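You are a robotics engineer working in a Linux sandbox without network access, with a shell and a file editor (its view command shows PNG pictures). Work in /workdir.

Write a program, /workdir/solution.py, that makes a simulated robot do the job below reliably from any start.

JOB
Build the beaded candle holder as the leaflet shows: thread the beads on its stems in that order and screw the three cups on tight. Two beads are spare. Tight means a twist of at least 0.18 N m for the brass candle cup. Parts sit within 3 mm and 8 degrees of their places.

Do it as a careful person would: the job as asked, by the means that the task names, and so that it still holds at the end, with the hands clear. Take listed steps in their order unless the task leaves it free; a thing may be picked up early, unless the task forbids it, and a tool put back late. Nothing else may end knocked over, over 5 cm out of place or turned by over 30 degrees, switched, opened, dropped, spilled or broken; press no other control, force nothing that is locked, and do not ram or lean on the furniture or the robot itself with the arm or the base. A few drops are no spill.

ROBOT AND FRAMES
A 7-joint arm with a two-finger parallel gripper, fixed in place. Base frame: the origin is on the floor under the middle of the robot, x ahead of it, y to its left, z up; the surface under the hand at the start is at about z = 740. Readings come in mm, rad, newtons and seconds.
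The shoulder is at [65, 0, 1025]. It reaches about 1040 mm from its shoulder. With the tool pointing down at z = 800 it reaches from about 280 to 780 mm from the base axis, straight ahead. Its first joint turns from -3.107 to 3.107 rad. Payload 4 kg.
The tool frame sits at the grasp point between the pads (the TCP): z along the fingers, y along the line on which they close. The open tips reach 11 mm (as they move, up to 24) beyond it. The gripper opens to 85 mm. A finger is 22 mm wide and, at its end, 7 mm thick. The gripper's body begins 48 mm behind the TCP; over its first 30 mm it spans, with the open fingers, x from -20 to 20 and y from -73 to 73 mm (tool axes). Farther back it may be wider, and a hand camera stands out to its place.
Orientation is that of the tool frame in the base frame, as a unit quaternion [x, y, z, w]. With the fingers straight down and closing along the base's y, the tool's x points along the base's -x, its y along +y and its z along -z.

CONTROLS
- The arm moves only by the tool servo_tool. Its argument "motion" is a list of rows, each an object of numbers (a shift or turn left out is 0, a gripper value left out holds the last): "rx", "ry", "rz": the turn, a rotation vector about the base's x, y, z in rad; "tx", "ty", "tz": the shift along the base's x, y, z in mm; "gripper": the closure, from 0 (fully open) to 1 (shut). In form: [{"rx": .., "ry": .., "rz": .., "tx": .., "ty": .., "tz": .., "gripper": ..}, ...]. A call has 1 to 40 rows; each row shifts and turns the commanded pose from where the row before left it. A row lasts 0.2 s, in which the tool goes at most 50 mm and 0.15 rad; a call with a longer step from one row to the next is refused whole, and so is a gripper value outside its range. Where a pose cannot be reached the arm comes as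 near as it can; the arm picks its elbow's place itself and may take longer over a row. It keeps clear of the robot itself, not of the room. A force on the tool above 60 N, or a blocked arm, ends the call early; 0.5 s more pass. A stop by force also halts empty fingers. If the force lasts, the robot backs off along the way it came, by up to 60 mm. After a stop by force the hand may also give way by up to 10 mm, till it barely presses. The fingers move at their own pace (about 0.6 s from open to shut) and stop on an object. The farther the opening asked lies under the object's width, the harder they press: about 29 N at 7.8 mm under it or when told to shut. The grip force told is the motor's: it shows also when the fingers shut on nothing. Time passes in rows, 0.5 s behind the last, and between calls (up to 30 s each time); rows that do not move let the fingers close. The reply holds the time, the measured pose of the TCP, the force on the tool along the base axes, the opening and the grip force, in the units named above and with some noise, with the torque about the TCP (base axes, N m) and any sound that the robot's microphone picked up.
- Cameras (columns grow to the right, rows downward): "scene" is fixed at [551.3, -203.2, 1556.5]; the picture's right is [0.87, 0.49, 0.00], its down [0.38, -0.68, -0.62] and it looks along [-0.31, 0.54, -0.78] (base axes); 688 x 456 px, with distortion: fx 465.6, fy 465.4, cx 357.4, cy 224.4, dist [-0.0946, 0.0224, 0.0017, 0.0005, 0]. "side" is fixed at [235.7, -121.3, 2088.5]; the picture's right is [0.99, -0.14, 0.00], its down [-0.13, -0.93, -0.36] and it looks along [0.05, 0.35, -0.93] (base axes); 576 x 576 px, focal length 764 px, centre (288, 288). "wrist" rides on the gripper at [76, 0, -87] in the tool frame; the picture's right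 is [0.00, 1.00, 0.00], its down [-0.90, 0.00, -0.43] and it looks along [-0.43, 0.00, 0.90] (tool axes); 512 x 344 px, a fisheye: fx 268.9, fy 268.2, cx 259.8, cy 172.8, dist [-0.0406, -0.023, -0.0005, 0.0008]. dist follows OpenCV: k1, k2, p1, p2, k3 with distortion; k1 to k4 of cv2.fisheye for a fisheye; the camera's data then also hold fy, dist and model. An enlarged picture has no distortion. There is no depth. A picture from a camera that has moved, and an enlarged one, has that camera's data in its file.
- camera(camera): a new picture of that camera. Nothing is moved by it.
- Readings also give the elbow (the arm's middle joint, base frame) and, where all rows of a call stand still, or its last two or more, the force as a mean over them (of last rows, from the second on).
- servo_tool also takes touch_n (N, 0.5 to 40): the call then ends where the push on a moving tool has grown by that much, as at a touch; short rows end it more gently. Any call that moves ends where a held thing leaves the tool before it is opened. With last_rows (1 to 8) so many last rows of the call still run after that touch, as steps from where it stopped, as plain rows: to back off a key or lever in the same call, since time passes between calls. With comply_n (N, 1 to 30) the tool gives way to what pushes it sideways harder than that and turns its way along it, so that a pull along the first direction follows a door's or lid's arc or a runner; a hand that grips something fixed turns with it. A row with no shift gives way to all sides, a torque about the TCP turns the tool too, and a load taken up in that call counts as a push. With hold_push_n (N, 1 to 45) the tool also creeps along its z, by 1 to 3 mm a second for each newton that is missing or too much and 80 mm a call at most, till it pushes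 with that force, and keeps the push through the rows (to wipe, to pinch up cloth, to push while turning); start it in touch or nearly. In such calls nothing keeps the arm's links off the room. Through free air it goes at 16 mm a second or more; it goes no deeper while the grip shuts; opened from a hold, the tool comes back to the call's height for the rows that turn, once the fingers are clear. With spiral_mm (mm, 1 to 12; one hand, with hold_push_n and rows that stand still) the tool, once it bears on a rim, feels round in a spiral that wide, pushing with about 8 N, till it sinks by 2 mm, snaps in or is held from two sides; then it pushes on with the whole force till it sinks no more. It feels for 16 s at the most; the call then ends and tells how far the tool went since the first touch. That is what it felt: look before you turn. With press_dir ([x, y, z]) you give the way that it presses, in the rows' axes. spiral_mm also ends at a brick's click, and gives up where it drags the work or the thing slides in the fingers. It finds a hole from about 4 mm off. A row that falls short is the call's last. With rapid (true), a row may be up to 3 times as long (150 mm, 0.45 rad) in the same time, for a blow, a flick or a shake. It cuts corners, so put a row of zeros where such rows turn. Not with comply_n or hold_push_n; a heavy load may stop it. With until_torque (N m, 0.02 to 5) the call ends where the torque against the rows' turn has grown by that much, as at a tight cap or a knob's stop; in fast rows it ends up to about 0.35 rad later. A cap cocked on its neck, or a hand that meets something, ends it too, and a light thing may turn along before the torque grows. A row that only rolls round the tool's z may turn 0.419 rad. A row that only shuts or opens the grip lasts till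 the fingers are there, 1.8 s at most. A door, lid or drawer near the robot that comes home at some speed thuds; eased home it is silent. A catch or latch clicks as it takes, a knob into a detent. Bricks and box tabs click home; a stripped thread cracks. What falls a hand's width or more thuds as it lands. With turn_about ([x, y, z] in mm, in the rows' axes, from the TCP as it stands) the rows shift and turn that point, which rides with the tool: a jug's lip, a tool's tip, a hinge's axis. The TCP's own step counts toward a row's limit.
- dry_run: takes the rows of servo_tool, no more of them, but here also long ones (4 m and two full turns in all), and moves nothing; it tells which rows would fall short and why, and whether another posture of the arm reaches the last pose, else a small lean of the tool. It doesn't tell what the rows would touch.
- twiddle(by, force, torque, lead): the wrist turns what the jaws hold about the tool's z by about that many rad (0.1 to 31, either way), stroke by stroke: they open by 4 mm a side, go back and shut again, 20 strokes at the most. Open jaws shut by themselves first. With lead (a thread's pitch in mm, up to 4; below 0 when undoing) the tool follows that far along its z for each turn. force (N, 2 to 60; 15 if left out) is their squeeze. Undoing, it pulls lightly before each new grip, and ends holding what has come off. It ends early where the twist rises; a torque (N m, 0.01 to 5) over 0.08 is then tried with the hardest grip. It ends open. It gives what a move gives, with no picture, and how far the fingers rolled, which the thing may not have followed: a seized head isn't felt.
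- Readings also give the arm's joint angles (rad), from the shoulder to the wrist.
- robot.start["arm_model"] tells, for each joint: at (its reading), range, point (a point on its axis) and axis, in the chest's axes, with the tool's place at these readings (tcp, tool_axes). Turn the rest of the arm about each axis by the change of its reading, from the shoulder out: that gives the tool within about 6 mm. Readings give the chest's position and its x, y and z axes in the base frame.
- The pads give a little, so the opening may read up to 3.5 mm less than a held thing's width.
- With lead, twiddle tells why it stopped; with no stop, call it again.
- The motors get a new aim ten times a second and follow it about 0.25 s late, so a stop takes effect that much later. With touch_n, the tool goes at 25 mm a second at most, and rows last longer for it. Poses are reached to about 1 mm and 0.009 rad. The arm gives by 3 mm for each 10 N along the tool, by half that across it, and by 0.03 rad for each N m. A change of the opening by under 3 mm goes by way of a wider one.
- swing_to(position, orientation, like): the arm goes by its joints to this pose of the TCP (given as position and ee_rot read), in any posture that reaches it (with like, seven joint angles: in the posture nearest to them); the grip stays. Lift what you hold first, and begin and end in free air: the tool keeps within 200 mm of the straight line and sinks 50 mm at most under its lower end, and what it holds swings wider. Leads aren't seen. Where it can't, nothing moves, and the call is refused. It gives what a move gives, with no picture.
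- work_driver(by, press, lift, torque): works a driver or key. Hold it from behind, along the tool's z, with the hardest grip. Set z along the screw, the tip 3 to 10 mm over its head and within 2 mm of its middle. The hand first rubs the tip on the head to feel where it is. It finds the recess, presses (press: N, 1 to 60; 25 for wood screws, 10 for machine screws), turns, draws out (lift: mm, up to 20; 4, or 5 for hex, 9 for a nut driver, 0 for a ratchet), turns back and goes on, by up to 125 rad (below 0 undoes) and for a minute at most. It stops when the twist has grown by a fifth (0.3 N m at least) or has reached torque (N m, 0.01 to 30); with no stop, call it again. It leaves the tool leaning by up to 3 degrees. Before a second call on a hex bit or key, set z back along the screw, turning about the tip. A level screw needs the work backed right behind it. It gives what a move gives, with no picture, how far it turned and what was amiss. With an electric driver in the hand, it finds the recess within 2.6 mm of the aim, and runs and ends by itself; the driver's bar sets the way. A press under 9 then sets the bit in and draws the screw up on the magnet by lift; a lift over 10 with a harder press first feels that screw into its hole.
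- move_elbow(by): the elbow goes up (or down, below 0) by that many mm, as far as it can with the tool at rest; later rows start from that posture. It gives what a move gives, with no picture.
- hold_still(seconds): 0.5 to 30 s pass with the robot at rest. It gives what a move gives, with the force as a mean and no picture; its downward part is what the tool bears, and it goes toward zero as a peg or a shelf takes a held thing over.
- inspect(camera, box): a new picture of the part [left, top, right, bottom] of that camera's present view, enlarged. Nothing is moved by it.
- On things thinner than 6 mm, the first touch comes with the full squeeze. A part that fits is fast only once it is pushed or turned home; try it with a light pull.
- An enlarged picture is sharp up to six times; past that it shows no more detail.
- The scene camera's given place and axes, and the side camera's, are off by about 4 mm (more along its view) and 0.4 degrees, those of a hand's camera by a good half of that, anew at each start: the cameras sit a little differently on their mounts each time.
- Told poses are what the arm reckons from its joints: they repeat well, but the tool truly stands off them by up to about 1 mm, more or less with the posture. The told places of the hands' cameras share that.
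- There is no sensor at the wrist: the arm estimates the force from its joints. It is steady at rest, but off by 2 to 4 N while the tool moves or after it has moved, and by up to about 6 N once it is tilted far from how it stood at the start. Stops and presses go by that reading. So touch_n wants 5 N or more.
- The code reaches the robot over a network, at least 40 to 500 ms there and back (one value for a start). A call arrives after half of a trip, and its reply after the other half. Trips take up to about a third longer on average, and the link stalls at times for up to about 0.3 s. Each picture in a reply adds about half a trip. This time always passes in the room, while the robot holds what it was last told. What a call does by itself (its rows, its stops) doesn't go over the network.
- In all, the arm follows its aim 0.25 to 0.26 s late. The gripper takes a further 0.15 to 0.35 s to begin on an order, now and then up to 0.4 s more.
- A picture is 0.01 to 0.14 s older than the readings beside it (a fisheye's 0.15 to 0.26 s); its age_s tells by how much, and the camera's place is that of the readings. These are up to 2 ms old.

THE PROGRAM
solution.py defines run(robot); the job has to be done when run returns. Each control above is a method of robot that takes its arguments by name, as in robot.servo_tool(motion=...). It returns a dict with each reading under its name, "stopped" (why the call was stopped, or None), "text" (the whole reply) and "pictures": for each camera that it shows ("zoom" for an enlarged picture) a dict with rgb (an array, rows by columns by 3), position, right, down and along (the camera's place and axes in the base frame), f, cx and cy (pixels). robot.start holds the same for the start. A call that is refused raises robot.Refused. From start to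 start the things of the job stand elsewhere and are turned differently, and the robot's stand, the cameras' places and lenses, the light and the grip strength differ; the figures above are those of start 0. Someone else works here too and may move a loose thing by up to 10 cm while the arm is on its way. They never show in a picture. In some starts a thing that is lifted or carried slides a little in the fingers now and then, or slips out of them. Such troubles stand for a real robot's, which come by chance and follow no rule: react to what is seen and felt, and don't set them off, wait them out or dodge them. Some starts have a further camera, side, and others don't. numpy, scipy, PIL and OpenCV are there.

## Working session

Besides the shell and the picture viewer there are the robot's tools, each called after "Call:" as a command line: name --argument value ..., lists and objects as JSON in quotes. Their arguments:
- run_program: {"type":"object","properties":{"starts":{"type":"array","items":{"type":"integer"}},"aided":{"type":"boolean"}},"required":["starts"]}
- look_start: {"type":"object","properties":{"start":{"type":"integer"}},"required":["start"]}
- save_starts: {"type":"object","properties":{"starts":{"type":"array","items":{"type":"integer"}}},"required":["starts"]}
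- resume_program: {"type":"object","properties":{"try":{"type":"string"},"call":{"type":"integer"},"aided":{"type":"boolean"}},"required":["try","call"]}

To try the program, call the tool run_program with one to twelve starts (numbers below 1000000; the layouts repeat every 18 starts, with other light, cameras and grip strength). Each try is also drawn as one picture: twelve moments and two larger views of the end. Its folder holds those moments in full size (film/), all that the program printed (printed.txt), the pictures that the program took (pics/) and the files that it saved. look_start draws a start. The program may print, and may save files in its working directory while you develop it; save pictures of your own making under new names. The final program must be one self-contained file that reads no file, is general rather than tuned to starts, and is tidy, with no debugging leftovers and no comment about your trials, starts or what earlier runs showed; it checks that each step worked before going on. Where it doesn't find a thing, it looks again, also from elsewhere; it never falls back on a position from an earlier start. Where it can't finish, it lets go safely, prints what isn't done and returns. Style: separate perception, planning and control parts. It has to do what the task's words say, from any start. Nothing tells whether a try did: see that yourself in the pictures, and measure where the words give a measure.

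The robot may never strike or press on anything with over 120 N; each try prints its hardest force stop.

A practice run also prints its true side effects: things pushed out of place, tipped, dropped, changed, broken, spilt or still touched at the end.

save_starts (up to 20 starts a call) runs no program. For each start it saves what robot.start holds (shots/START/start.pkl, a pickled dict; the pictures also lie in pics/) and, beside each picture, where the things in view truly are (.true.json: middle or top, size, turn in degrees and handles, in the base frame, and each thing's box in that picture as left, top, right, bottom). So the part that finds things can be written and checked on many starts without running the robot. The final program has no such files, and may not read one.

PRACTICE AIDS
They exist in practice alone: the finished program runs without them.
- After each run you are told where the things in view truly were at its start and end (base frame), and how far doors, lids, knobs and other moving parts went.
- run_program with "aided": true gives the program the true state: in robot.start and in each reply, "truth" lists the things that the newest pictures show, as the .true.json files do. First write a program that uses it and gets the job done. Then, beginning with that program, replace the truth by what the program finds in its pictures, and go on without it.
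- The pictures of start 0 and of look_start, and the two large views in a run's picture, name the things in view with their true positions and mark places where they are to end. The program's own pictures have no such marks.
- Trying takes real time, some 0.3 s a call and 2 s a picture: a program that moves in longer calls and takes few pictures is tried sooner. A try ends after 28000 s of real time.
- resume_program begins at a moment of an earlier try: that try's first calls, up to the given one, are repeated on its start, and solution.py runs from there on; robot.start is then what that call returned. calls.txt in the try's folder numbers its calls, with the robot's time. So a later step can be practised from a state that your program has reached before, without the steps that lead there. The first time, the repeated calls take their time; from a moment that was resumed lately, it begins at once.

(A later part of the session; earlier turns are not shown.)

Call:
run_program --starts '[3,16]'

```text
start 3: the program ran to its end; ended at 58 s after 32 calls; force stops 0; side effects: none; picture: runs/019_start3/film.png
truly, at the start (base frame, mm): orange bicone bead middle [480.0, 211.0, 751.0], turned 18.0 degrees; white disc bead middle [682.0, 388.0, 745.0], turned -64.0 degrees; blue round bead middle [378.0, 663.0, 751.0], turned 83.0 degrees; teal wheel bead middle [425.0, 436.0, 748.0], turned 171.0 degrees; red barrel bead middle [656.0, 266.0, 754.0], turned -45.0 degrees; black drum bead middle [361.0, 375.0, 750.0], turned 69.0 degrees; white disc bead middle [368.0, 101.0, 745.0], turned -43.0 degrees; red barrel bead middle [494.0, 499.0, 754.0], turned 121.0 degrees; teal wheel bead middle [747.0, -16.0, 748.0], turned 135.0 degrees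; orange bicone bead middle [388.0, 268.0, 751.0], turned -3.0 degrees; blue round bead middle [662.0, 689.0, 751.0], turned 26.0 degrees; orange bicone bead middle [648.0, 213.0, 751.0], turned -74.0 degrees; white disc bead middle [523.0, -22.0, 750.0], turned 76.0 degrees; blue round bead middle [661.0, 68.0, 751.0], turned 132.0 degrees; teal wheel bead middle [524.0, 155.0, 753.0], turned -24.0 degrees; red barrel bead middle [477.0, 99.0, 759.0], turned -76.0 degrees
truly, at the end (base frame, mm): orange bicone bead middle [480.0, 211.0, 751.0], turned 18.0 degrees; white disc bead middle [682.0, 388.0, 745.0], turned -64.0 degrees; blue round bead middle [378.0, 663.0, 751.0], turned 83.0 degrees; teal wheel bead middle [425.0, 436.0, 748.0], turned 171.0 degrees; red barrel bead middle [656.0, 266.0, 754.0], turned -45.0 degrees; black drum bead middle [361.0, 375.0, 750.0], turned 69.0 degrees; white disc bead middle [368.0, 101.0, 745.0], turned -43.0 degrees; red barrel bead middle [494.0, 499.0, 754.0], turned 121.0 degrees; teal wheel bead middle [747.0, -16.0, 748.0], turned 135.0 degrees; orange bicone bead middle [388.0, 268.0, 751.0], turned -3.0 degrees; blue round bead middle [662.0, 689.0, 751.0], turned 26.0 degrees; orange bicone bead middle [648.0, 213.0, 751.0], turned -74.0 degrees; white disc bead middle [523.0, -22.0, 750.0], turned 76.0 degrees; blue round bead middle [661.0, 68.0, 751.0], turned 132.0 degrees; teal wheel bead middle [524.0, 155.0, 753.0], turned -24.0 degrees; red barrel bead middle [477.0, 99.0, 759.0], turned -76.0 degrees

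start 16: the program ran to its end; ended at 10 s after 4 calls; force stops 0; side effects: none; picture: runs/019_start16/film.png
truly, at the start (base frame, mm): orange bicone bead middle [236.0, 279.0, 751.0], turned -116.0 degrees; white disc bead middle [64.0, 533.0, 750.0], turned 169.0 degrees; blue round bead middle [3.0, 706.0, 751.0], turned -72.0 degrees; teal wheel bead middle [210.0, 598.0, 753.0], turned -73.0 degrees; red barrel bead middle [549.0, 173.0, 759.0], turned -127.0 degrees; black drum bead middle [163.0, 365.0, 750.0], turned 150.0 degrees; white disc bead middle [357.0, 288.0, 745.0], turned 93.0 degrees; red barrel bead middle [-4.0, 518.0, 754.0], turned 134.0 degrees; teal wheel bead middle [380.0, 133.0, 748.0], turned 51.0 degrees; orange bicone bead middle [368.0, 637.0, 751.0], turned 38.0 degrees; blue round bead middle [76.0, 466.0, 751.0], turned -104.0 degrees; orange bicone bead middle [606.0, 92.0, 751.0], turned -136.0 degrees; white disc bead middle [479.0, 165.0, 750.0], turned 11.0 degrees; blue round bead middle [299.0, 244.0, 751.0], turned -153.0 degrees; teal wheel bead middle [633.0, 48.0, 748.0], turned -142.0 degrees; red barrel bead middle [667.0, 111.0, 754.0], turned 28.0 degrees
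truly, at the end (base frame, mm): orange bicone bead middle [236.0, 279.0, 751.0], turned -116.0 degrees; white disc bead middle [64.0, 533.0, 750.0], turned 169.0 degrees; blue round bead middle [3.0, 706.0, 751.0], turned -72.0 degrees; teal wheel bead middle [210.0, 598.0, 753.0], turned -73.0 degrees; red barrel bead middle [549.0, 173.0, 759.0], turned -127.0 degrees; black drum bead middle [163.0, 365.0, 750.0], turned 150.0 degrees; white disc bead middle [357.0, 288.0, 745.0], turned 93.0 degrees; red barrel bead middle [-4.0, 518.0, 754.0], turned 134.0 degrees; teal wheel bead middle [380.0, 133.0, 748.0], turned 51.0 degrees; orange bicone bead middle [368.0, 637.0, 751.0], turned 38.0 degrees; blue round bead middle [76.0, 466.0, 751.0], turned -104.0 degrees; orange bicone bead middle [606.0, 92.0, 751.0], turned -136.0 degrees; white disc bead middle [479.0, 165.0, 750.0], turned 11.0 degrees; blue round bead middle [299.0, 244.0, 751.0], turned -153.0 degrees; teal wheel bead middle [633.0, 48.0, 748.0], turned -142.0 degrees; red barrel bead middle [667.0, 111.0, 754.0], turned 28.0 degrees
```

```bash
cd /workdir; cat runs/019*/log.txt
```

```text
holder 0.5143397450447083 [696.44 402.95 757.  ] 0.4489968765410321
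holder 0.4936102628707886 [366.44 435.95 757.  ] 0.6062077678186637
holder 0.44873693585395813 [246.44 441.95 757.  ] 0.15323577748012732
Traceback (most recent call last):
  File "solution.py", line 1204, in run
    j.find_holder(); j.measure_stems(); j.survey()
    ~~~~~~~~~~~~~^^
  File "solution.py", line 1132, in find_holder
    arm.unwind(planner.lookout(bearing, 480, 350, deg(15)))
    ~~~~~~~~~~^^^^^^^^^^^^^^^^^^^^^^^^^^^^^^^^^^^^^^^^^^^^^
  File "solution.py", line 1075, in unwind
    self.note(self.robot.swing_to(position=goal.p.tolist(), like=like,
              ~~~~~~~~~~~~~~~~~~~^^^^^^^^^^^^^^^^^^^^^^^^^^^^^^^^^^^^^
  File "solution.py", line 1188, in g
    r=f(**a)
Refused: it found no way there; nothing moved
holder 0.7137308120727539 [574.14 348.97 757.  ] 0.7173415818029563
tip 0 0 [-2.09 -0.3   0.  ] 0.6539830051431729
tip -70 0 [-5.23 -1.45  0.  ] 0.7360217353534395
tip -70 35 [-6.16 -0.84  0.  ] 0.6566560267196357
tip 0 35 [-3.07 -1.35  0.  ] 0.7689914871788358
tip 70 35 [-1.75  1.34  0.  ] 0.6481161849467034
tip 70 0 [-2.4   3.03  0.  ] 0.6310634136133997
cal [-2.41 -0.26  0.92] [ 0.02 -0.06  0.09] [569.67 350.14 897.26]
tip 0 [ 0.47 -0.16  0.  ] 0.6402256985281746 84.84421216553402
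tip 2 [0.27 0.16 0.  ] 0.6882581760548989 84.84417800329885
survey -400 [502.65 650.75 955.84]
survey -200 [544.04 522.12 983.75]
survey 0 [538.28 328.48 983.75]
survey 200 [532.88 139.28 983.75]
survey 400 [531.24 -46.22 983.75]
grip 15.6 time 57.9
```

```bash
cd /workdir && ls && wc -l src/*.py *.py
```

```text
base.pkl
build.sh
cor0.pkl
dev.py
devrec.py
exp.py
exp2.py
exp_thread.py
facet.py
lg.py
lib0.py
mont.py
pics
runs
shots
solution.py
src
start0
t1.py
t2.py
t3.py
t4.py
t5.py
t6.py
t7.py
tri.py
v
    80 src/10_geometry.py
   190 src/20_kit.py
    61 src/25_hand.py
   237 src/30_view.py
   108 src/35_fixtures.py
    56 src/50_arm_model.py
   256 src/55_planner.py
   117 src/70_control.py
    73 src/80_job.py
    33 dev.py
    21 devrec.py
     9 exp.py
    13 exp2.py
    65 exp_thread.py
    18 facet.py
    12 lg.py
    48 lib0.py
    11 mont.py
  1208 solution.py
    20 t1.py
    45 t2.py
    24 t3.py
     7 t4.py
    11 t5.py
    32 t6.py
    17 t7.py
     6 tri.py
  2778 total
```

```bash
cd /workdir && cat src/10_geometry.py src/20_kit.py src/25_hand.py
```

```text
"""Build the beaded candle holder: thread sixteen beads on three stems and screw on three cups.

Lengths are in mm, angles in rad, forces in N; places are in the robot's base frame.
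The file has five parts: the kit, perception, planning, control and the job itself.
"""
import itertools
from dataclasses import dataclass, field

import cv2
import numpy as np
from scipy import ndimage
from scipy.optimize import least_squares, minimize
from scipy.spatial.transform import Rotation

UP = np.array([0.0, 0.0, 1.0])
deg = np.radians


def unit(v):
    v = np.asarray(v, float)
    return v / (np.linalg.norm(v, axis=-1, keepdims=True) + 1e-12)


def wrap(angle):
    return (angle + np.pi) % (2 * np.pi) - np.pi


def heading(azimuth):
    return np.array([np.cos(azimuth), np.sin(azimuth), 0.0])


def azimuth_of(v):
    return float(np.arctan2(v[1], v[0]))


def turn(rotvec):
    return Rotation.from_rotvec(rotvec).as_matrix()


def angle_between(a, b):
    return float(np.arccos(np.clip(unit(a) @ unit(b), -1, 1)))


def swing(a, b):
    """The smallest rotation that takes direction a to direction b."""
    normal = np.cross(a, b)
    if np.linalg.norm(normal) < 1e-9:
        normal = np.cross(a, [0.6, 0.8, 0.0])
    return turn(unit(normal) * angle_between(a, b))


def flat_distance(a, b):
    return float(np.hypot(a[0] - b[0], a[1] - b[1]))


@dataclass
class Pose:
    """A place p and axes R (as columns)."""
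    p: np.ndarray
    R: np.ndarray = field(default_factory=lambda: np.eye(3))

    @property
    def axis(self):
        return self.R[:, 2]

    def to_world(self, points):
        return np.asarray(points) @ self.R.T + self.p

    def to_local(self, points):
        return (np.asarray(points) - self.p) @ self.R

    def __matmul__(self, other):
        return Pose(self.to_world(other.p), self.R @ other.R)

    def inverse(self):
        return Pose(-self.R.T @ self.p, self.R.T)

    def shifted(self, by):
        return Pose(self.p + by, self.R)


# ======================================================================================
# The kit
# ======================================================================================

class Shape:
    """A turned solid about its own z axis.

    The profile lists (radius, height, mark) from the bottom round the outside to the top.
    The mark tells how that ring shows in a picture: not by itself (SMOOTH), as an edge
    (CREASE) or as the edge of a dark hole (HOLE).
    """
    SMOOTH, CREASE, HOLE = 0, 1, 2

    def __init__(self, profile, sides=40, hollow=False):
        self.profile = np.array(profile, float)
        self.sides, self.hollow, self.faceted = sides, hollow, sides < 12
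        r, z, mark = self.profile.T
        self.radius, self.low, self.high = r.max(), z.min(), z.max()
        self.height = self.high - self.low
        angles = (np.arange(sides) + 0.5) * 2 * np.pi / sides
        grid = np.stack([np.outer(r, np.cos(angles)), np.outer(r, np.sin(angles)), np.outer(z, np.ones(sides))], -1)
        self.corners = grid.reshape(-1, 3)
        onward = np.roll(grid, -1, 1)
        normals = unit(np.cross(onward[:-1] - grid[:-1] + onward[1:] - grid[1:], grid[1:] - grid[:-1]))
        rings = [(grid[i], onward[i], normals[i - 1], normals[i], mark[i]) for i in range(1, len(r) - 1)]
        ribs = [(grid[i], grid[i + 1], np.roll(normals[i], 1, 0), normals[i],
                 self.CREASE if self.faceted and r[i] != r[i + 1] and z[i] != z[i + 1] and min(r[i:i + 2]) > 4
                 else self.SMOOTH) for i in range(len(r) - 1)]
        rows = []
        for start, end, left, right, kind in rings + ribs:
            pieces = max(1, round(np.linalg.norm(end[0] - start[0]) / 1.5))
            for share in (np.arange(pieces) + 0.5) / pieces:
                rows.append(np.column_stack([start + share * (end - start), unit(end - start), left, right,
                                             np.full(sides, kind),
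                                             np.linalg.norm(end - start, axis=1) / pieces]))
        rows = np.vstack(rows)
        self.points, self.tangents, self.left, self.right = np.split(rows[:, :12], 4, axis=1)
        self.marks, self.lengths = rows[:, 12], rows[:, 13]
        self.section = np.zeros((int(self.height * 5) + 3, int(self.radius * 5) + 3), np.uint8)
        outline = np.vstack([[0, z[0]], self.profile[:, :2], [0, z[-1]]]) - [0, self.low]
        cv2.fillPoly(self.section, [np.round(outline * 5 + [0, 1]).astype(np.int32)], 1)
        self.section = cv2.erode(self.section, np.ones((3, 3), np.uint8))

    def contains(self, points):
        row = np.clip(np.round((points[..., 2] - self.low) * 5 + 1), 0, self.section.shape[0] - 1)
        col = np.clip(np.round(np.hypot(points[..., 0], points[..., 1]) * 5), 0, self.section.shape[1] - 1)
        return self.section[row.astype(int), col.astype(int)] > 0

    def reach(self, pose, direction):
        """How far the solid extends from its middle in a direction."""
        return float((self.corners @ (pose.R.T @ direction)).max())


def bead(side, sides=40):
    """A bead from the upper half of its side, listed from the waist to the top face."""
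    top = side[-1][1]
    upper = side + [(3.5, top, Shape.CREASE), (2.5, top - 1, Shape.HOLE), (2.5, top - 3, Shape.SMOOTH)]
    lower = [(r, -z, mark) for r, z, mark in reversed(upper) if z > 0]
    return Shape(lower + upper, sides)


def bulge(waist, face, top, mark):
    """A side that runs in a circular arc from the waist to the edge of the top face."""
    arc = ((waist - face) ** 2 + top ** 2) / (2 * (waist - face))
    angles = np.linspace(0, np.arcsin(min(1.0, top / arc)), 7)[:-1]
    return [(waist - arc * (1 - np.cos(a)), arc * np.sin(a), Shape.SMOOTH) for a in angles] + [(face, top, mark)]



@dataclass(frozen=True)
class Kind:
    """A sort of part. Along its axis, the pads take it at `hold` and the finger tips stay above `floor`."""
    shape: Shape
    width: float
    hold: float
    floor: float

    @property
    def ball(self):
        return float(np.linalg.norm(self.shape.corners, axis=1).max())


SOFT, EDGE = Shape.SMOOTH, Shape.CREASE
KINDS = {
    "orange": Kind(bead([(13.37, 4.0, EDGE), (6.94, 11.5, EDGE)], sides=8), 27.0, 0.0, -11.5),
    "white": Kind(bead([(14.86, 3.5, EDGE), (13.35, 5.0, EDGE)]), 30.0, 1.5, -5.0),
    "blue": Kind(bead(bulge(13.2, 7.0, 11.5, SOFT)), 27.0, 0.0, -11.5),
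    "teal": Kind(bead(bulge(14.72, 10.4, 8.0, EDGE)), 30.0, 0.0, -8.0),
    "red": Kind(bead(bulge(11.31, 8.8, 14.0, EDGE)), 23.0, 0.0, -14.0),
    "black": Kind(bead([(12.88, 8.5, EDGE), (11.4, 10.0, EDGE)]), 26.0, 0.0, -10.0),
    "green": Kind(bead(bulge(13.2, 7.0, 11.5, SOFT)), 27.0, 0.0, -11.5),
    "pink": Kind(bead(bulge(14.72, 10.4, 8.0, EDGE)), 30.0, 0.0, -8.0),
    "cup": Kind(Shape([(2.5, -17, SOFT), (2.5, -19, SOFT), (11.65, -19, SOFT), (11.65, -11, SOFT),
                       (22.85, -4.2, EDGE), (22.85, -3.0, EDGE), (13.3, -5.6, EDGE), (13.3, 17, SOFT),
                       (14.45, 19, EDGE), (11.8, 19, EDGE), (11.0, -5, SOFT), (0.01, -5, SOFT)], hollow=True),
                28.0, 17.0, -2.0),
}
STEM_TIP = Shape([(2, -20, SOFT), (2, -12.1, EDGE), (2, -1.05, EDGE), (1, 0, EDGE), (0.01, 0, SOFT)], sides=24)

# The leaflet's steps: what goes on the left, middle and right stem. The green and the pink bead are spare.
STEPS = [("orange", "black", "orange"),
         ("white", "white", "white"),
         ("blue", "red", "blue"),
         ("teal", "teal", "teal"),
         ("red", "orange", "red"),
         (None, "blue", None),
         ("cup", "cup", "cup")]

TABLE, MAT = 740.0, 5.0
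FOOT = (240.0, 75.0, 20.0)
STEM_PITCH, STEM_HEIGHTS, COLLAR_HEIGHT = 85.0, (140.0, 160.0, 140.0), 30.0
THREAD_PITCH, CUP_LEAD_IN = 0.7, 8.0
BOARD, BOARD_LEAN = (420.0, 297.0), deg(30)
BOARD_PANEL = (9.0, 192.0, 16.0, 70.0)


@dataclass(eq=False)
class Part:
    """A loose or held part; `detail` is the resolution, in pixels per mm, at which it was seen."""
    name: str
    pose: Pose
    detail: float = 0.0
    failures: int = 0

    @property
    def kind(self):
        return KINDS[self.name]


def grid(xs, ys, height=0.0):
    x, y = np.meshgrid(xs, ys)
    return np.stack([x, y, np.full(x.shape, height)], -1)


def balls_at(points, radius):
    points = np.reshape(points, (-1, 3))
    return np.column_stack([points, np.full(len(points), radius)])


class Bench:
    """What is known to stand on the table.

    The holder's frame lies on the table, with x along the row of stems and y away from the robot.
    """

    def __init__(self):
        self.level = TABLE
        self.holder = self.board = None
        self.tips = []
        self.stacks = ([], [], [])
        self.parts = []

    def set_holder(self, pose):
        self.holder = Pose(np.r_[pose.p[:2], self.level], pose.R)
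        self.tips = [self.holder.to_world([(i - 1) * STEM_PITCH, 0, height]) for i, height in enumerate(STEM_HEIGHTS)]

    def stack_top(self, stem, count=None):
        filled = sum(KINDS[name].shape.height for name in self.stacks[stem][:count])
        return self.tips[stem][2] - STEM_HEIGHTS[stem] + COLLAR_HEIGHT + filled

    def seat(self, stem, name, count=None):
        """The place of a part that lies on so many others of a stack."""
        return Pose(np.r_[self.tips[stem][:2], self.stack_top(stem, count) + KINDS[name].shape.height / 2])

    def on_foot(self, points, margin=0.0):
        return (np.abs(self.holder.to_local(points)[..., :2]) < np.array(FOOT[:2]) / 2 + margin).all(-1)

    def stem_balls(self, stem):
        tip = self.tips[stem]
        top = self.stack_top(stem, 0)
        balls = [balls_at([tip - UP * down for down in np.arange(1, tip[2] - top, 5)], 3.0),
                 balls_at(np.r_[tip[:2], top - 10], 13.0)]
        balls += [balls_at(self.seat(stem, name, i).p, KINDS[name].ball + 1) for i, name in enumerate(self.stacks[stem])]
        return np.vstack(balls)

    def board_balls(self):
        if self.board is None:
            return np.zeros((0, 4))
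        face = grid(np.linspace(-1, 1, 18) * (BOARD[0] / 2 - 8), np.linspace(8, BOARD[1] - 8, 13), -9.0)
        return balls_at(self.board.to_world(face), 20.0)

    def balls(self, without=None):
        """Everything that stands on the table, as balls (x, y, z, radius)."""
        if self.holder is None:
            return np.zeros((0, 4))
        foot = grid(np.linspace(-1, 1, 25) * (FOOT[0] / 2 - 5), np.linspace(-1, 1, 8) * (FOOT[1] / 2 - 5), FOOT[2] - 6)
        loose = [balls_at(part.pose.p, part.kind.ball + 1.5) for part in self.parts if part is not without]
        return np.vstack([balls_at(self.holder.to_world(foot), 8.0), self.board_balls(), *loose,
                          *map(self.stem_balls, range(3))])

class Hand:
    """The gripper, its camera and the wrist as boxes in the tool frame."""

    def __init__(self, pose, opening):
        self.pose = pose
        half, tip = opening / 2, self.tip(opening)
        finger = [(11, half, half + 7.5, tip - 38, tip),
                  (11, half, half + 13, tip - 38, tip - 17),
                  (13.5, half + 4, half + 22, tip - 46, tip - 29),
                  (19.5, half - 3, min(half + 36, 73), tip - 62, tip - 40),
                  (19.5, 7, min(half + 56, 73), -95, tip - 58)]
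        boxes = [(-x, x, *sorted((side * y0, side * y1)), z0, z1) for x, y0, y1, z0, z1 in finger for side in (-1, 1)]
        self.fingers = len(boxes)
        boxes += [(-20, 20, -40, 40, -80, -48),
                  (-39, 39, -43, 43, -140, -78),
                  (-47, 47, -47, 47, -360, -135),
                  (-58, -30, -22, 22, -138, -80),
                  (62, 104, -16, 16, -122, -79),
                  (30, 98, -47, 47, -195, -115)]
        boxes = np.array(boxes, float).reshape(-1, 3, 2)
        self.lows, self.highs = boxes[..., 0], boxes[..., 1]

    @staticmethod
    def tip(opening):
        """How far the finger tips reach beyond the TCP."""
        return 24.0 - 57.0 + np.sqrt(57.0 ** 2 - (opening / 2 - 6.2) ** 2)

    def hides(self, eye, points, margin=0.7):
        """Whether a finger lies between the eye and each point."""
        start, ray = self.pose.to_local(eye), (points - eye) @ self.pose.R + 1e-9
        hidden = np.zeros(points.shape[:-1], bool)
        for low, high in zip(self.lows[:self.fingers + 1] - margin, self.highs[:self.fingers + 1] + margin):
            a, b = (low - start) / ray, (high - start) / ray
            enter, leave = np.minimum(a, b).max(-1), np.maximum(a, b).min(-1)
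            hidden |= (enter < leave) & (enter < 1) & (leave > 0)
        return hidden

    def distances(self, points):
        """Distance from each point to the hand."""
        local = self.pose.to_local(points)[:, None]
        return np.linalg.norm(np.maximum(np.maximum(self.lows - local, local - self.highs), 0), axis=-1).min(1)

    def wireframes(self, margin):
        """Points on and in each box that the hand camera can see."""
        shares = np.array(list(itertools.product(np.linspace(0, 1, 4), repeat=3)))
        return [self.pose.to_world(low - margin + shares * (high - low + 2 * margin))
                for low, high in zip(self.lows[:self.fingers + 2], self.highs[:self.fingers + 2])]

    def bottoms(self):
        """Height of the lowest corner of each box."""
        rise = self.pose.R[2]
        return self.pose.p[2] + np.minimum(self.lows * rise, self.highs * rise).sum(1)


def tool_axes(azimuth, tilt=0.0):
    """Fingers down with the camera toward `azimuth`; a positive tilt leans the tips that way too."""
    z = heading(azimuth) * np.sin(tilt) - UP * np.cos(tilt)
    x = heading(azimuth) * np.cos(tilt) + UP * np.sin(tilt)
    return np.column_stack([x, np.cross(z, x), z])
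```

```bash
cd /workdir && cat src/30_view.py src/35_fixtures.py
```

```text
# ======================================================================================
# Perception
# ======================================================================================

class View:
    """A picture with its camera. For the hand camera, `hand` holds the boxes that hide things."""

    def __init__(self, picture, correction=None, hand=None):
        self.rgb = np.asarray(picture["rgb"])
        self.size = np.array(self.rgb.shape[1::-1])
        axes = np.column_stack([picture["right"], picture["down"], picture["along"]])
        self.told = Pose(np.array(picture["position"], float), Rotation.from_matrix(axes).as_matrix())
        self.camera = self.told if correction is None else self.told @ correction
        self.focal = np.array([picture["f"], picture.get("fy", picture["f"])], float)
        self.centre = np.array([picture["cx"], picture["cy"]], float) - 0.5
        self.model, self.dist = picture.get("model"), picture.get("dist")
        self.hand = hand
        self._slopes, self._layers = {}, {}

    def project(self, points, camera=None):
        q = (camera or self.camera).to_local(points)
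        if self.model == "fisheye":
            off = np.hypot(q[..., 0], q[..., 1]) + 1e-9
            t, k = np.arctan2(off, q[..., 2]), self.dist
            t = np.minimum(t, 1.5)
            bent = t * (1 + k[0] * t ** 2 + k[1] * t ** 4 + k[2] * t ** 6 + k[3] * t ** 8)
            xy = q[..., :2] * (bent / off)[..., None]
        else:
            xy = q[..., :2] / np.maximum(q[..., 2:], 1e-3)
            if self.model == "radial":
                r2 = np.minimum((xy ** 2).sum(-1, keepdims=True), 2.0)
                xy = xy * (1 + self.dist[0] * r2 + self.dist[1] * r2 ** 2)
        return xy * self.focal + self.centre

    def ray(self, uv):
        """The line of sight through a pixel."""
        target = (np.asarray(uv, float) - self.centre) / self.focal
        xy = target.copy()
        for _ in range(12):
            off = np.linalg.norm(xy) + 1e-9
            ray = self.camera.R @ (np.r_[xy / off * np.sin(off), np.cos(off)] if self.model == "fisheye" else np.r_[xy, 1])
            xy += target - (self.project(self.camera.p + 100 * ray) - self.centre) / self.focal
        return unit(ray)

    def inside(self, uv, margin=1):
        ok = ((uv >= margin) & (uv <= self.size - 1 - margin)).all(-1)
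        if self.model == "fisheye":
            ok &= np.linalg.norm((uv - self.centre) / self.focal, axis=-1) < 0.9
        return ok

    def unhidden(self, points, margin=0.7):
        if self.hand is None:
            return np.ones(points.shape[:-1], bool)
        return ~self.hand.hides(self.camera.p, points, margin)

    def scale(self, point):
        """Pixels per mm at a point."""
        depth = self.camera.to_local(point)
        return self.focal[0] / max(1.0, np.linalg.norm(depth) if self.model == "fisheye" else depth[2])

    def slopes(self, blur):
        """Relative gradients along u and along v of the brightness and of two colour differences."""
        if blur not in self._slopes:
            rgb = self.rgb.astype(np.float32)
            fine, level = cv2.GaussianBlur(rgb, (0, 0), blur), cv2.GaussianBlur(rgb, (0, 0), 4 * blur) + 14
            mix = np.array([[1 / 3, 1 / 3, 1 / 3], [1, -1, 0], [0, 1, -1]], np.float32)
            self._slopes[blur] = [cv2.transform(cv2.Sobel(fine, cv2.CV_32F, *d, scale=blur / 8) / level, mix)
                                  for d in ((1, 0), (0, 1))]
        return self._slopes[blur]

    def edge_layers(self, shrink):
        """Edge strength from 0 to 1 across eight directions, in a reduced picture."""
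        if shrink not in self._layers:
            along_u, along_v = (cv2.resize(g, None, fx=shrink, fy=shrink, interpolation=cv2.INTER_AREA)
                                for g in self.slopes(1.2 if shrink > 0.4 else 2.4))
            across = np.array([np.linalg.norm(along_u * np.cos(a) + along_v * np.sin(a), axis=-1)
                               for a in np.arange(8) * np.pi / 8], np.float32)
            strength = across.max(0) + 1e-6
            layers = (across / strength) ** 6 * strength ** 2 / (strength ** 2 + 0.025 ** 2)
            self._layers[shrink] = np.array([cv2.GaussianBlur(layer, (0, 0), 0.8) for layer in layers])
        return self._layers[shrink]


def sample(image, uv):
    """Bilinear samples of an image with up to four channels."""
    flat = np.asarray(uv, np.float32).reshape(-1, 2)
    pad = -len(flat) % 512
    grid = np.vstack([flat, np.zeros((pad, 2), np.float32)]).reshape(-1, 512, 2)
    out = cv2.remap(image, grid, None, cv2.INTER_LINEAR, borderMode=cv2.BORDER_REPLICATE)
    return out.reshape(len(flat) + pad, -1)[:len(flat)].reshape(uv.shape[:-1] + image.shape[2:])


class Outline:
    """The edges that a shape at a pose shows in a view."""

    def __init__(self, view, shape, pose, covers=()):
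        eye = pose.to_local(view.camera.p)
        sight = unit(eye - shape.points)
        left, right = (sight * shape.left).sum(1), (sight * shape.right).sum(1)
        rim = left * right < 0
        keep = np.flatnonzero(rim | ((shape.marks > 0) & (np.maximum(left, right) > 0.08)))
        steps = np.arange(0.7, 2 * shape.radius, 0.7) if shape.hollow else np.array([0.7, 1.4, 2.1, 3, 4, 5, 7])
        keep = keep[~shape.contains(shape.points[keep, None] + sight[keep, None] * steps[:, None]).any(1)]
        self.whole = shape.lengths[keep].sum()
        world = pose.to_world(shape.points[keep])
        seen = view.inside(view.project(world), 3) & view.unhidden(world)
        for other, place in covers:
            ray = world[:, None] + unit(view.camera.p - world)[:, None] * np.arange(1.0, 70, 1.5)[:, None]
            seen &= ~other.contains(place.to_local(ray)).any(1)
        keep, world = keep[seen], world[seen]
        self.share = shape.lengths[keep].sum() / (self.whole + 1e-9)
        self.local = shape.points[keep]
        self.uv = view.project(world)
        along = view.project(world + 0.1 * shape.tangents[keep] @ pose.R.T) - self.uv
        self.normals = unit(along[:, ::-1] * [1, -1])
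        self.hole = (shape.marks[keep] == Shape.HOLE)
        outward = self.uv - view.project(pose.to_world(self.local * [0, 0, 1]))
        self.normals *= np.where((self.normals * outward).sum(1) < 0, -1, 1)[:, None]
        self.rim = rim[keep] & (np.hypot(*self.local.T[:2]) > (0 if shape.hollow else 4))
        shown = shape.lengths[keep] * np.minimum(1, np.linalg.norm(along, axis=1) * 10 / view.scale(pose.p))
        self.weights = shown * np.where(self.hole, 2.5, np.where(self.rim, 1.0, 0.5))

    def response(self, view, uv, blur):
        """How strongly the picture changes across each edge; uv has shape (edges, samples, 2)."""
        along_u, along_v = view.slopes(blur)
        across = sample(along_u, uv) * self.normals[:, None, :1] + sample(along_v, uv) * self.normals[:, None, 1:]
        return np.where(self.hole[:, None], np.maximum(across[..., 0], 0), np.linalg.norm(across, axis=-1))

    def nearest_edges(self, view, span, blur):
        """For each edge point: the offset along its normal to the best picture edge, and its strength."""
        offsets = np.linspace(-span, span, 2 * int(min(2 * span / blur, 20)) + 1)
        response = self.response(view, self.uv[:, None] + self.normals[:, None] * offsets[:, None], blur)
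        inner = response[:, 1:-1]
        peaks = np.where((inner >= response[:, :-2]) & (inner > response[:, 2:]), inner, 0)
        best = (np.sqrt(peaks) * np.exp(-0.5 * (offsets[1:-1] / (0.7 * span)) ** 2)).argmax(1)
        rows = np.arange(len(best))
        before, at, after = (response[rows, best + k] for k in range(3))
        fine = np.clip((before - after) / (2 * np.minimum(before - 2 * at + after, -1e-9)), -0.5, 0.5)
        return offsets[best + 1] + fine * (offsets[1] - offsets[0]), peaks[rows, best]


@dataclass
class Fit:
    """A fitted pose; support is the share of the shape's edges that the picture shows where expected."""
    pose: Pose
    support: float = 0.0
    share: float = 0.0
    hole: float = 0.0


def nudged(pose, step):
    return Pose(pose.p + step[:3], pose.R @ turn(step[3:]))


def refine(views, shape, pose, slack=(20, 20, 20, 1, 1), spans=(1.6, 1.0, 0.6, 0.35), covers=(), anchor=None):
    """Draw a pose onto the picture edges.

    slack holds the expected error of the anchor (the first pose, if left out): three
    lengths along the base axes, then tilt and spin.
    """
    anchor = anchor or pose
    stiffness = 1 / np.r_[slack[:4], slack[3], slack[4] if shape.faceted else 1e-3]
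    for span in np.repeat(spans, 2):
        jacobians, misses, weights = [], [], []
        for view in views:
            outline = Outline(view, shape, pose, covers)
            if len(outline.uv) < 8:
                continue
            scale = view.scale(pose.p)
            pixels = max(span * scale, 2.5)
            offset, strength = outline.nearest_edges(view, pixels, 1.2 if pixels < 9 else 2.4)
            moves = [view.project(nudged(pose, step).to_world(outline.local)) - outline.uv for step in np.eye(6) * 1e-3]
            jacobians.append(np.column_stack([(m * outline.normals).sum(1) for m in moves]) * 1e3 / scale)
            misses.append(offset / scale)
            weights.append(outline.weights * strength / (strength + 0.03))
        if not misses:
            return Fit(pose)
        J, miss, weight = np.vstack(jacobians), np.concatenate(misses), np.concatenate(weights)
        drift = np.r_[pose.p - anchor.p, Rotation.from_matrix(pose.R.T @ swing(anchor.axis, pose.axis) @ pose.R).as_rotvec()]
        step = np.zeros(6)
        for width in span * np.array([1.0, 0.5, 0.3, 0.2]):
            w = weight / (1 + ((miss - J @ step) / width) ** 2) ** 2 / span ** 2
            step = np.linalg.solve(J.T @ (J * w[:, None]) + np.diag(stiffness ** 2),
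                                   J.T @ (w * miss) - stiffness ** 2 * drift)
        pose = nudged(pose, step)
    return judge(views, shape, pose, covers)


def judge(views, shape, pose, covers=()):
    hits, weights, holes, shares = [], [], [], []
    for view in views:
        outline = Outline(view, shape, pose, covers)
        shares.append(outline.share)
        if len(outline.uv) < 8:
            continue
        tolerance = max(0.15 * view.scale(pose.p), 1.0)
        offset, strength = outline.nearest_edges(view, 3 * tolerance, 1.2)
        hits.append(np.exp(-0.5 * (offset / tolerance) ** 2) * strength ** 2 / (strength ** 2 + 0.025 ** 2))
        weights.append(outline.weights)
        holes.append(outline.hole)
    if not hits:
        return Fit(pose)
    hit, weight, hole = np.concatenate(hits), np.concatenate(weights), np.concatenate(holes)
    return Fit(pose, float(hit @ weight / weight.sum()), float(np.mean(shares)),
               float(hit[hole].mean()) if hole.sum() > 8 else 0.0)



def scan(view, shape, guesses, within, covers=(), rise=None):
    """Slide each guessed pose up to `within` mm across the picture. Returns (score, pose) pairs, best first.

    The poses slide in the plane across `rise`, or across the line of sight if that is left out.
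    """
    middle = np.mean([guess.p for guess in guesses], axis=0)
    shrink = min(1.0, 2.0 / view.scale(middle))
    layers = view.edge_layers(round(shrink, 2))
    shrink, span = layers.shape[2] / view.size[0], int(within * view.scale(middle) * shrink) + 1
    layers = np.pad(layers, ((0, 0), (span, span), (span, span)))
    away = np.hypot(*np.mgrid[-span:span + 1, -span:span + 1]) / span
    results = []
    for guess in guesses:
        outline = Outline(view, shape, guess, covers)
        if len(outline.uv) < 8:
            continue
        cells = np.round((outline.uv + 0.5) * shrink - 0.5).astype(int)
        ways = np.round(np.arctan2(*outline.normals.T[::-1]) / np.pi * len(layers)).astype(int) % len(layers)
        total = np.zeros(away.shape, np.float32)
        for (u, v), way, weight in zip(cells, ways, outline.weights / outline.weights.sum()):
            total += np.float32(weight) * layers[way, v:v + 2 * span + 1, u:u + 2 * span + 1]
        total *= 1 - 0.1 * away ** 2
        v, u = np.unravel_index(total.argmax(), total.shape)
        ray = view.ray(view.project(guess.p) + np.array([u - span, v - span]) / shrink)
        normal = ray if rise is None else rise
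        place = view.camera.p + ray * ((guess.p - view.camera.p) @ normal) / (ray @ normal)
        results.append((float(total[v, u]), Pose(place, guess.R)))
    return sorted(results, key=lambda result: -result[0])


def log_colours(view, points):
    """Logarithms of red, green and blue at the points, and whether the picture holds each point."""
    uv = view.project(points)
    shown = view.inside(uv) & ((points - view.camera.p) @ view.camera.axis > 20)
    return np.log(sample(view.rgb, uv).astype(np.float32) + 10), shown


def blocked(view, points, balls=()):
    """Whether the hand or one of the balls covers each point in the picture."""
    mask = np.zeros(view.rgb.shape[:2], np.uint8)
    for frame in view.hand.wireframes(2.5) if view.hand else ():
        cv2.fillConvexPoly(mask, cv2.convexHull(np.clip(view.project(frame), -4000, 4000).astype(np.int32)), 255)
    for *centre, radius in balls:
        if (centre - view.camera.p) @ view.camera.axis > radius:
            at = np.clip(view.project(np.array(centre)), -4000, 4000).astype(int)
            cv2.circle(mask, tuple(at.tolist()), int(radius * view.scale(centre) + 1.5), 255, -1)
    return sample(mask, view.project(points)) > 0


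def holder_candidates(view, centre, span, step):
    """Where the view shows a dark slab with three brass collars on wood: (score, pose) pairs, best first."""
    offsets = np.arange(-span, span + 1, step)
    cells = grid(centre[0] + offsets, centre[1] + offsets, TABLE + FOOT[2] - 3)
    colours, shown = log_colours(view, cells)
    shown &= ~blocked(view, cells)
    if not shown.any():
        return []
    light = colours[..., :2].mean(-1)
    dark = (np.clip((np.percentile(light[shown], 80) - light - 0.45) / 0.4, 0, 1) * shown).astype(np.float32)
    warm = (np.clip((colours[..., 0] - colours[..., 2] - 0.15) / 0.15, 0, 1) * shown * (1 - dark)).astype(np.float32)
    patch = grid(*[np.arange(-(165 // step), 165 // step + 1) * step] * 2)
    angles = np.arange(0, np.pi, deg(step))
    scores = []
    for angle in angles:
        along, across, _ = np.abs(np.moveaxis(patch @ turn(angle * UP), -1, 0))
        beyond = np.maximum(along - FOOT[0] / 2, across - FOOT[1] / 2)
        collar = np.hypot(np.minimum(along, np.abs(along - STEM_PITCH)), across)
        top, around, brass = (mask.astype(np.float32) / mask.sum() for mask in
                              ((beyond < -1) & (collar > 13), (beyond > 3) & (beyond < 24), collar < 9))
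        scores.append(0.7 * cv2.filter2D(dark, -1, top - 0.8 * around) + cv2.filter2D(warm, -1, 0.15 * (around + brass)))
    scores = np.array(scores)
    best, candidates = scores.max(0), []
    for _ in range(3):
        at = np.unravel_index(best.argmax(), best.shape)
        axes = turn(angles[scores[:, at[0], at[1]].argmax()] * UP)
        if axes[:, 1] @ cells[at] < 0:
            axes = turn(np.pi * UP) @ axes
        candidates.append((float(best[at]), Pose(cells[at], axes)))
        best = np.where(np.linalg.norm(cells - cells[at], axis=-1) < 120, -1, best)
    return candidates


def find_board(views, holder):
    """The leaflet's board behind the holder, and how well its white sheet and dark panel match (up to 1).

    Its frame lies at the middle of the lower edge, with y up the sheet and z toward the reader.
    """
    def pose(q):
        return holder @ Pose(np.array([q[0], q[1], 6.0]), turn(deg(q[2]) * UP) @ turn([np.pi / 2 - BOARD_LEAN, 0, 0]))

    def matcher(step):
        cells = grid(np.arange(-45, BOARD[0] + 45, step) - BOARD[0] / 2, np.arange(-40, BOARD[1] + 40, step)).reshape(-1, 3)
        x, y, _ = cells.T
        left, right, low, high = BOARD_PANEL
        sheet = (np.abs(x) < BOARD[0] / 2) & (y > 0) & (y < BOARD[1])
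        model = np.where((x > left) & (x < right) & (y > low) & (y < high), -1.5, np.where(sheet, 1.0, 0.0))

        def match(q):
            total = count = 0.0
            for view in views:
                colours, shown = log_colours(view, pose(q).to_world(cells))
                if shown.sum() > 30:
                    a, b = colours[shown, 2] - colours[shown, 2].mean(), model[shown] - model[shown].mean()
                    total += shown.sum() * (a @ b) / (np.linalg.norm(a) * np.linalg.norm(b) + 1e-6)
                    count += shown.sum()
            return total / max(count, len(cells))
        return match

    guess = np.array(max(itertools.product(range(-300, 301, 30), range(90, 331, 20), (-20, -10, 0, 10, 20)),
                         key=matcher(22.0)), float)
    match = matcher(5.0)
    best = minimize(lambda q: -match(q), guess, method="Nelder-Mead",
                    options=dict(initial_simplex=np.vstack([guess, guess + np.diag([15, 10, 5])]), xatol=0.3, fatol=1e-3))
    return pose(best.x), -best.fun


def fit_tip(view, guess, within, covers=(), slack=20.0):
    """A stem's tip near a guess whose height is trusted."""
    starts = [Pose(guess + 0.6 * within * offset) for offset in [0, *map(heading, np.arange(6) * np.pi / 3)]]
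    poses = [pose for _, pose in scan(view, STEM_TIP, starts, within / 2, covers, UP)[:4]]
    return max((refine([view], STEM_TIP, pose, (slack, slack, 0.05, 0.002, 1), (1.0, 0.6, 0.35), covers, Pose(guess))
                for pose in poses), key=lambda fit: fit.support, default=Fit(Pose(guess)))


def calibrate(sightings):
    """The hand camera's error of mounting and the place of one point, from (view, fitted point) pairs."""
    def misses(q):
        correction, rows = Pose(q[:3], turn(q[3:6])), []
        for view, fitted in sightings:
            expected, seen = (view.told @ correction).to_local(q[6:]), view.camera.to_local(fitted)
            rows.append((expected[:2] - seen[:2] / seen[2] * expected[2]) / 0.25)
        return np.r_[np.ravel(rows), q[:3] / 2.5, q[3:6] / 0.004]

    start = np.r_[np.zeros(6), np.median([fitted for _, fitted in sightings], axis=0)]
    q = least_squares(misses, start, loss="soft_l1", f_scale=1.5, x_scale="jac").x
    return Pose(q[:3], turn(q[3:6])), q[6:]
```

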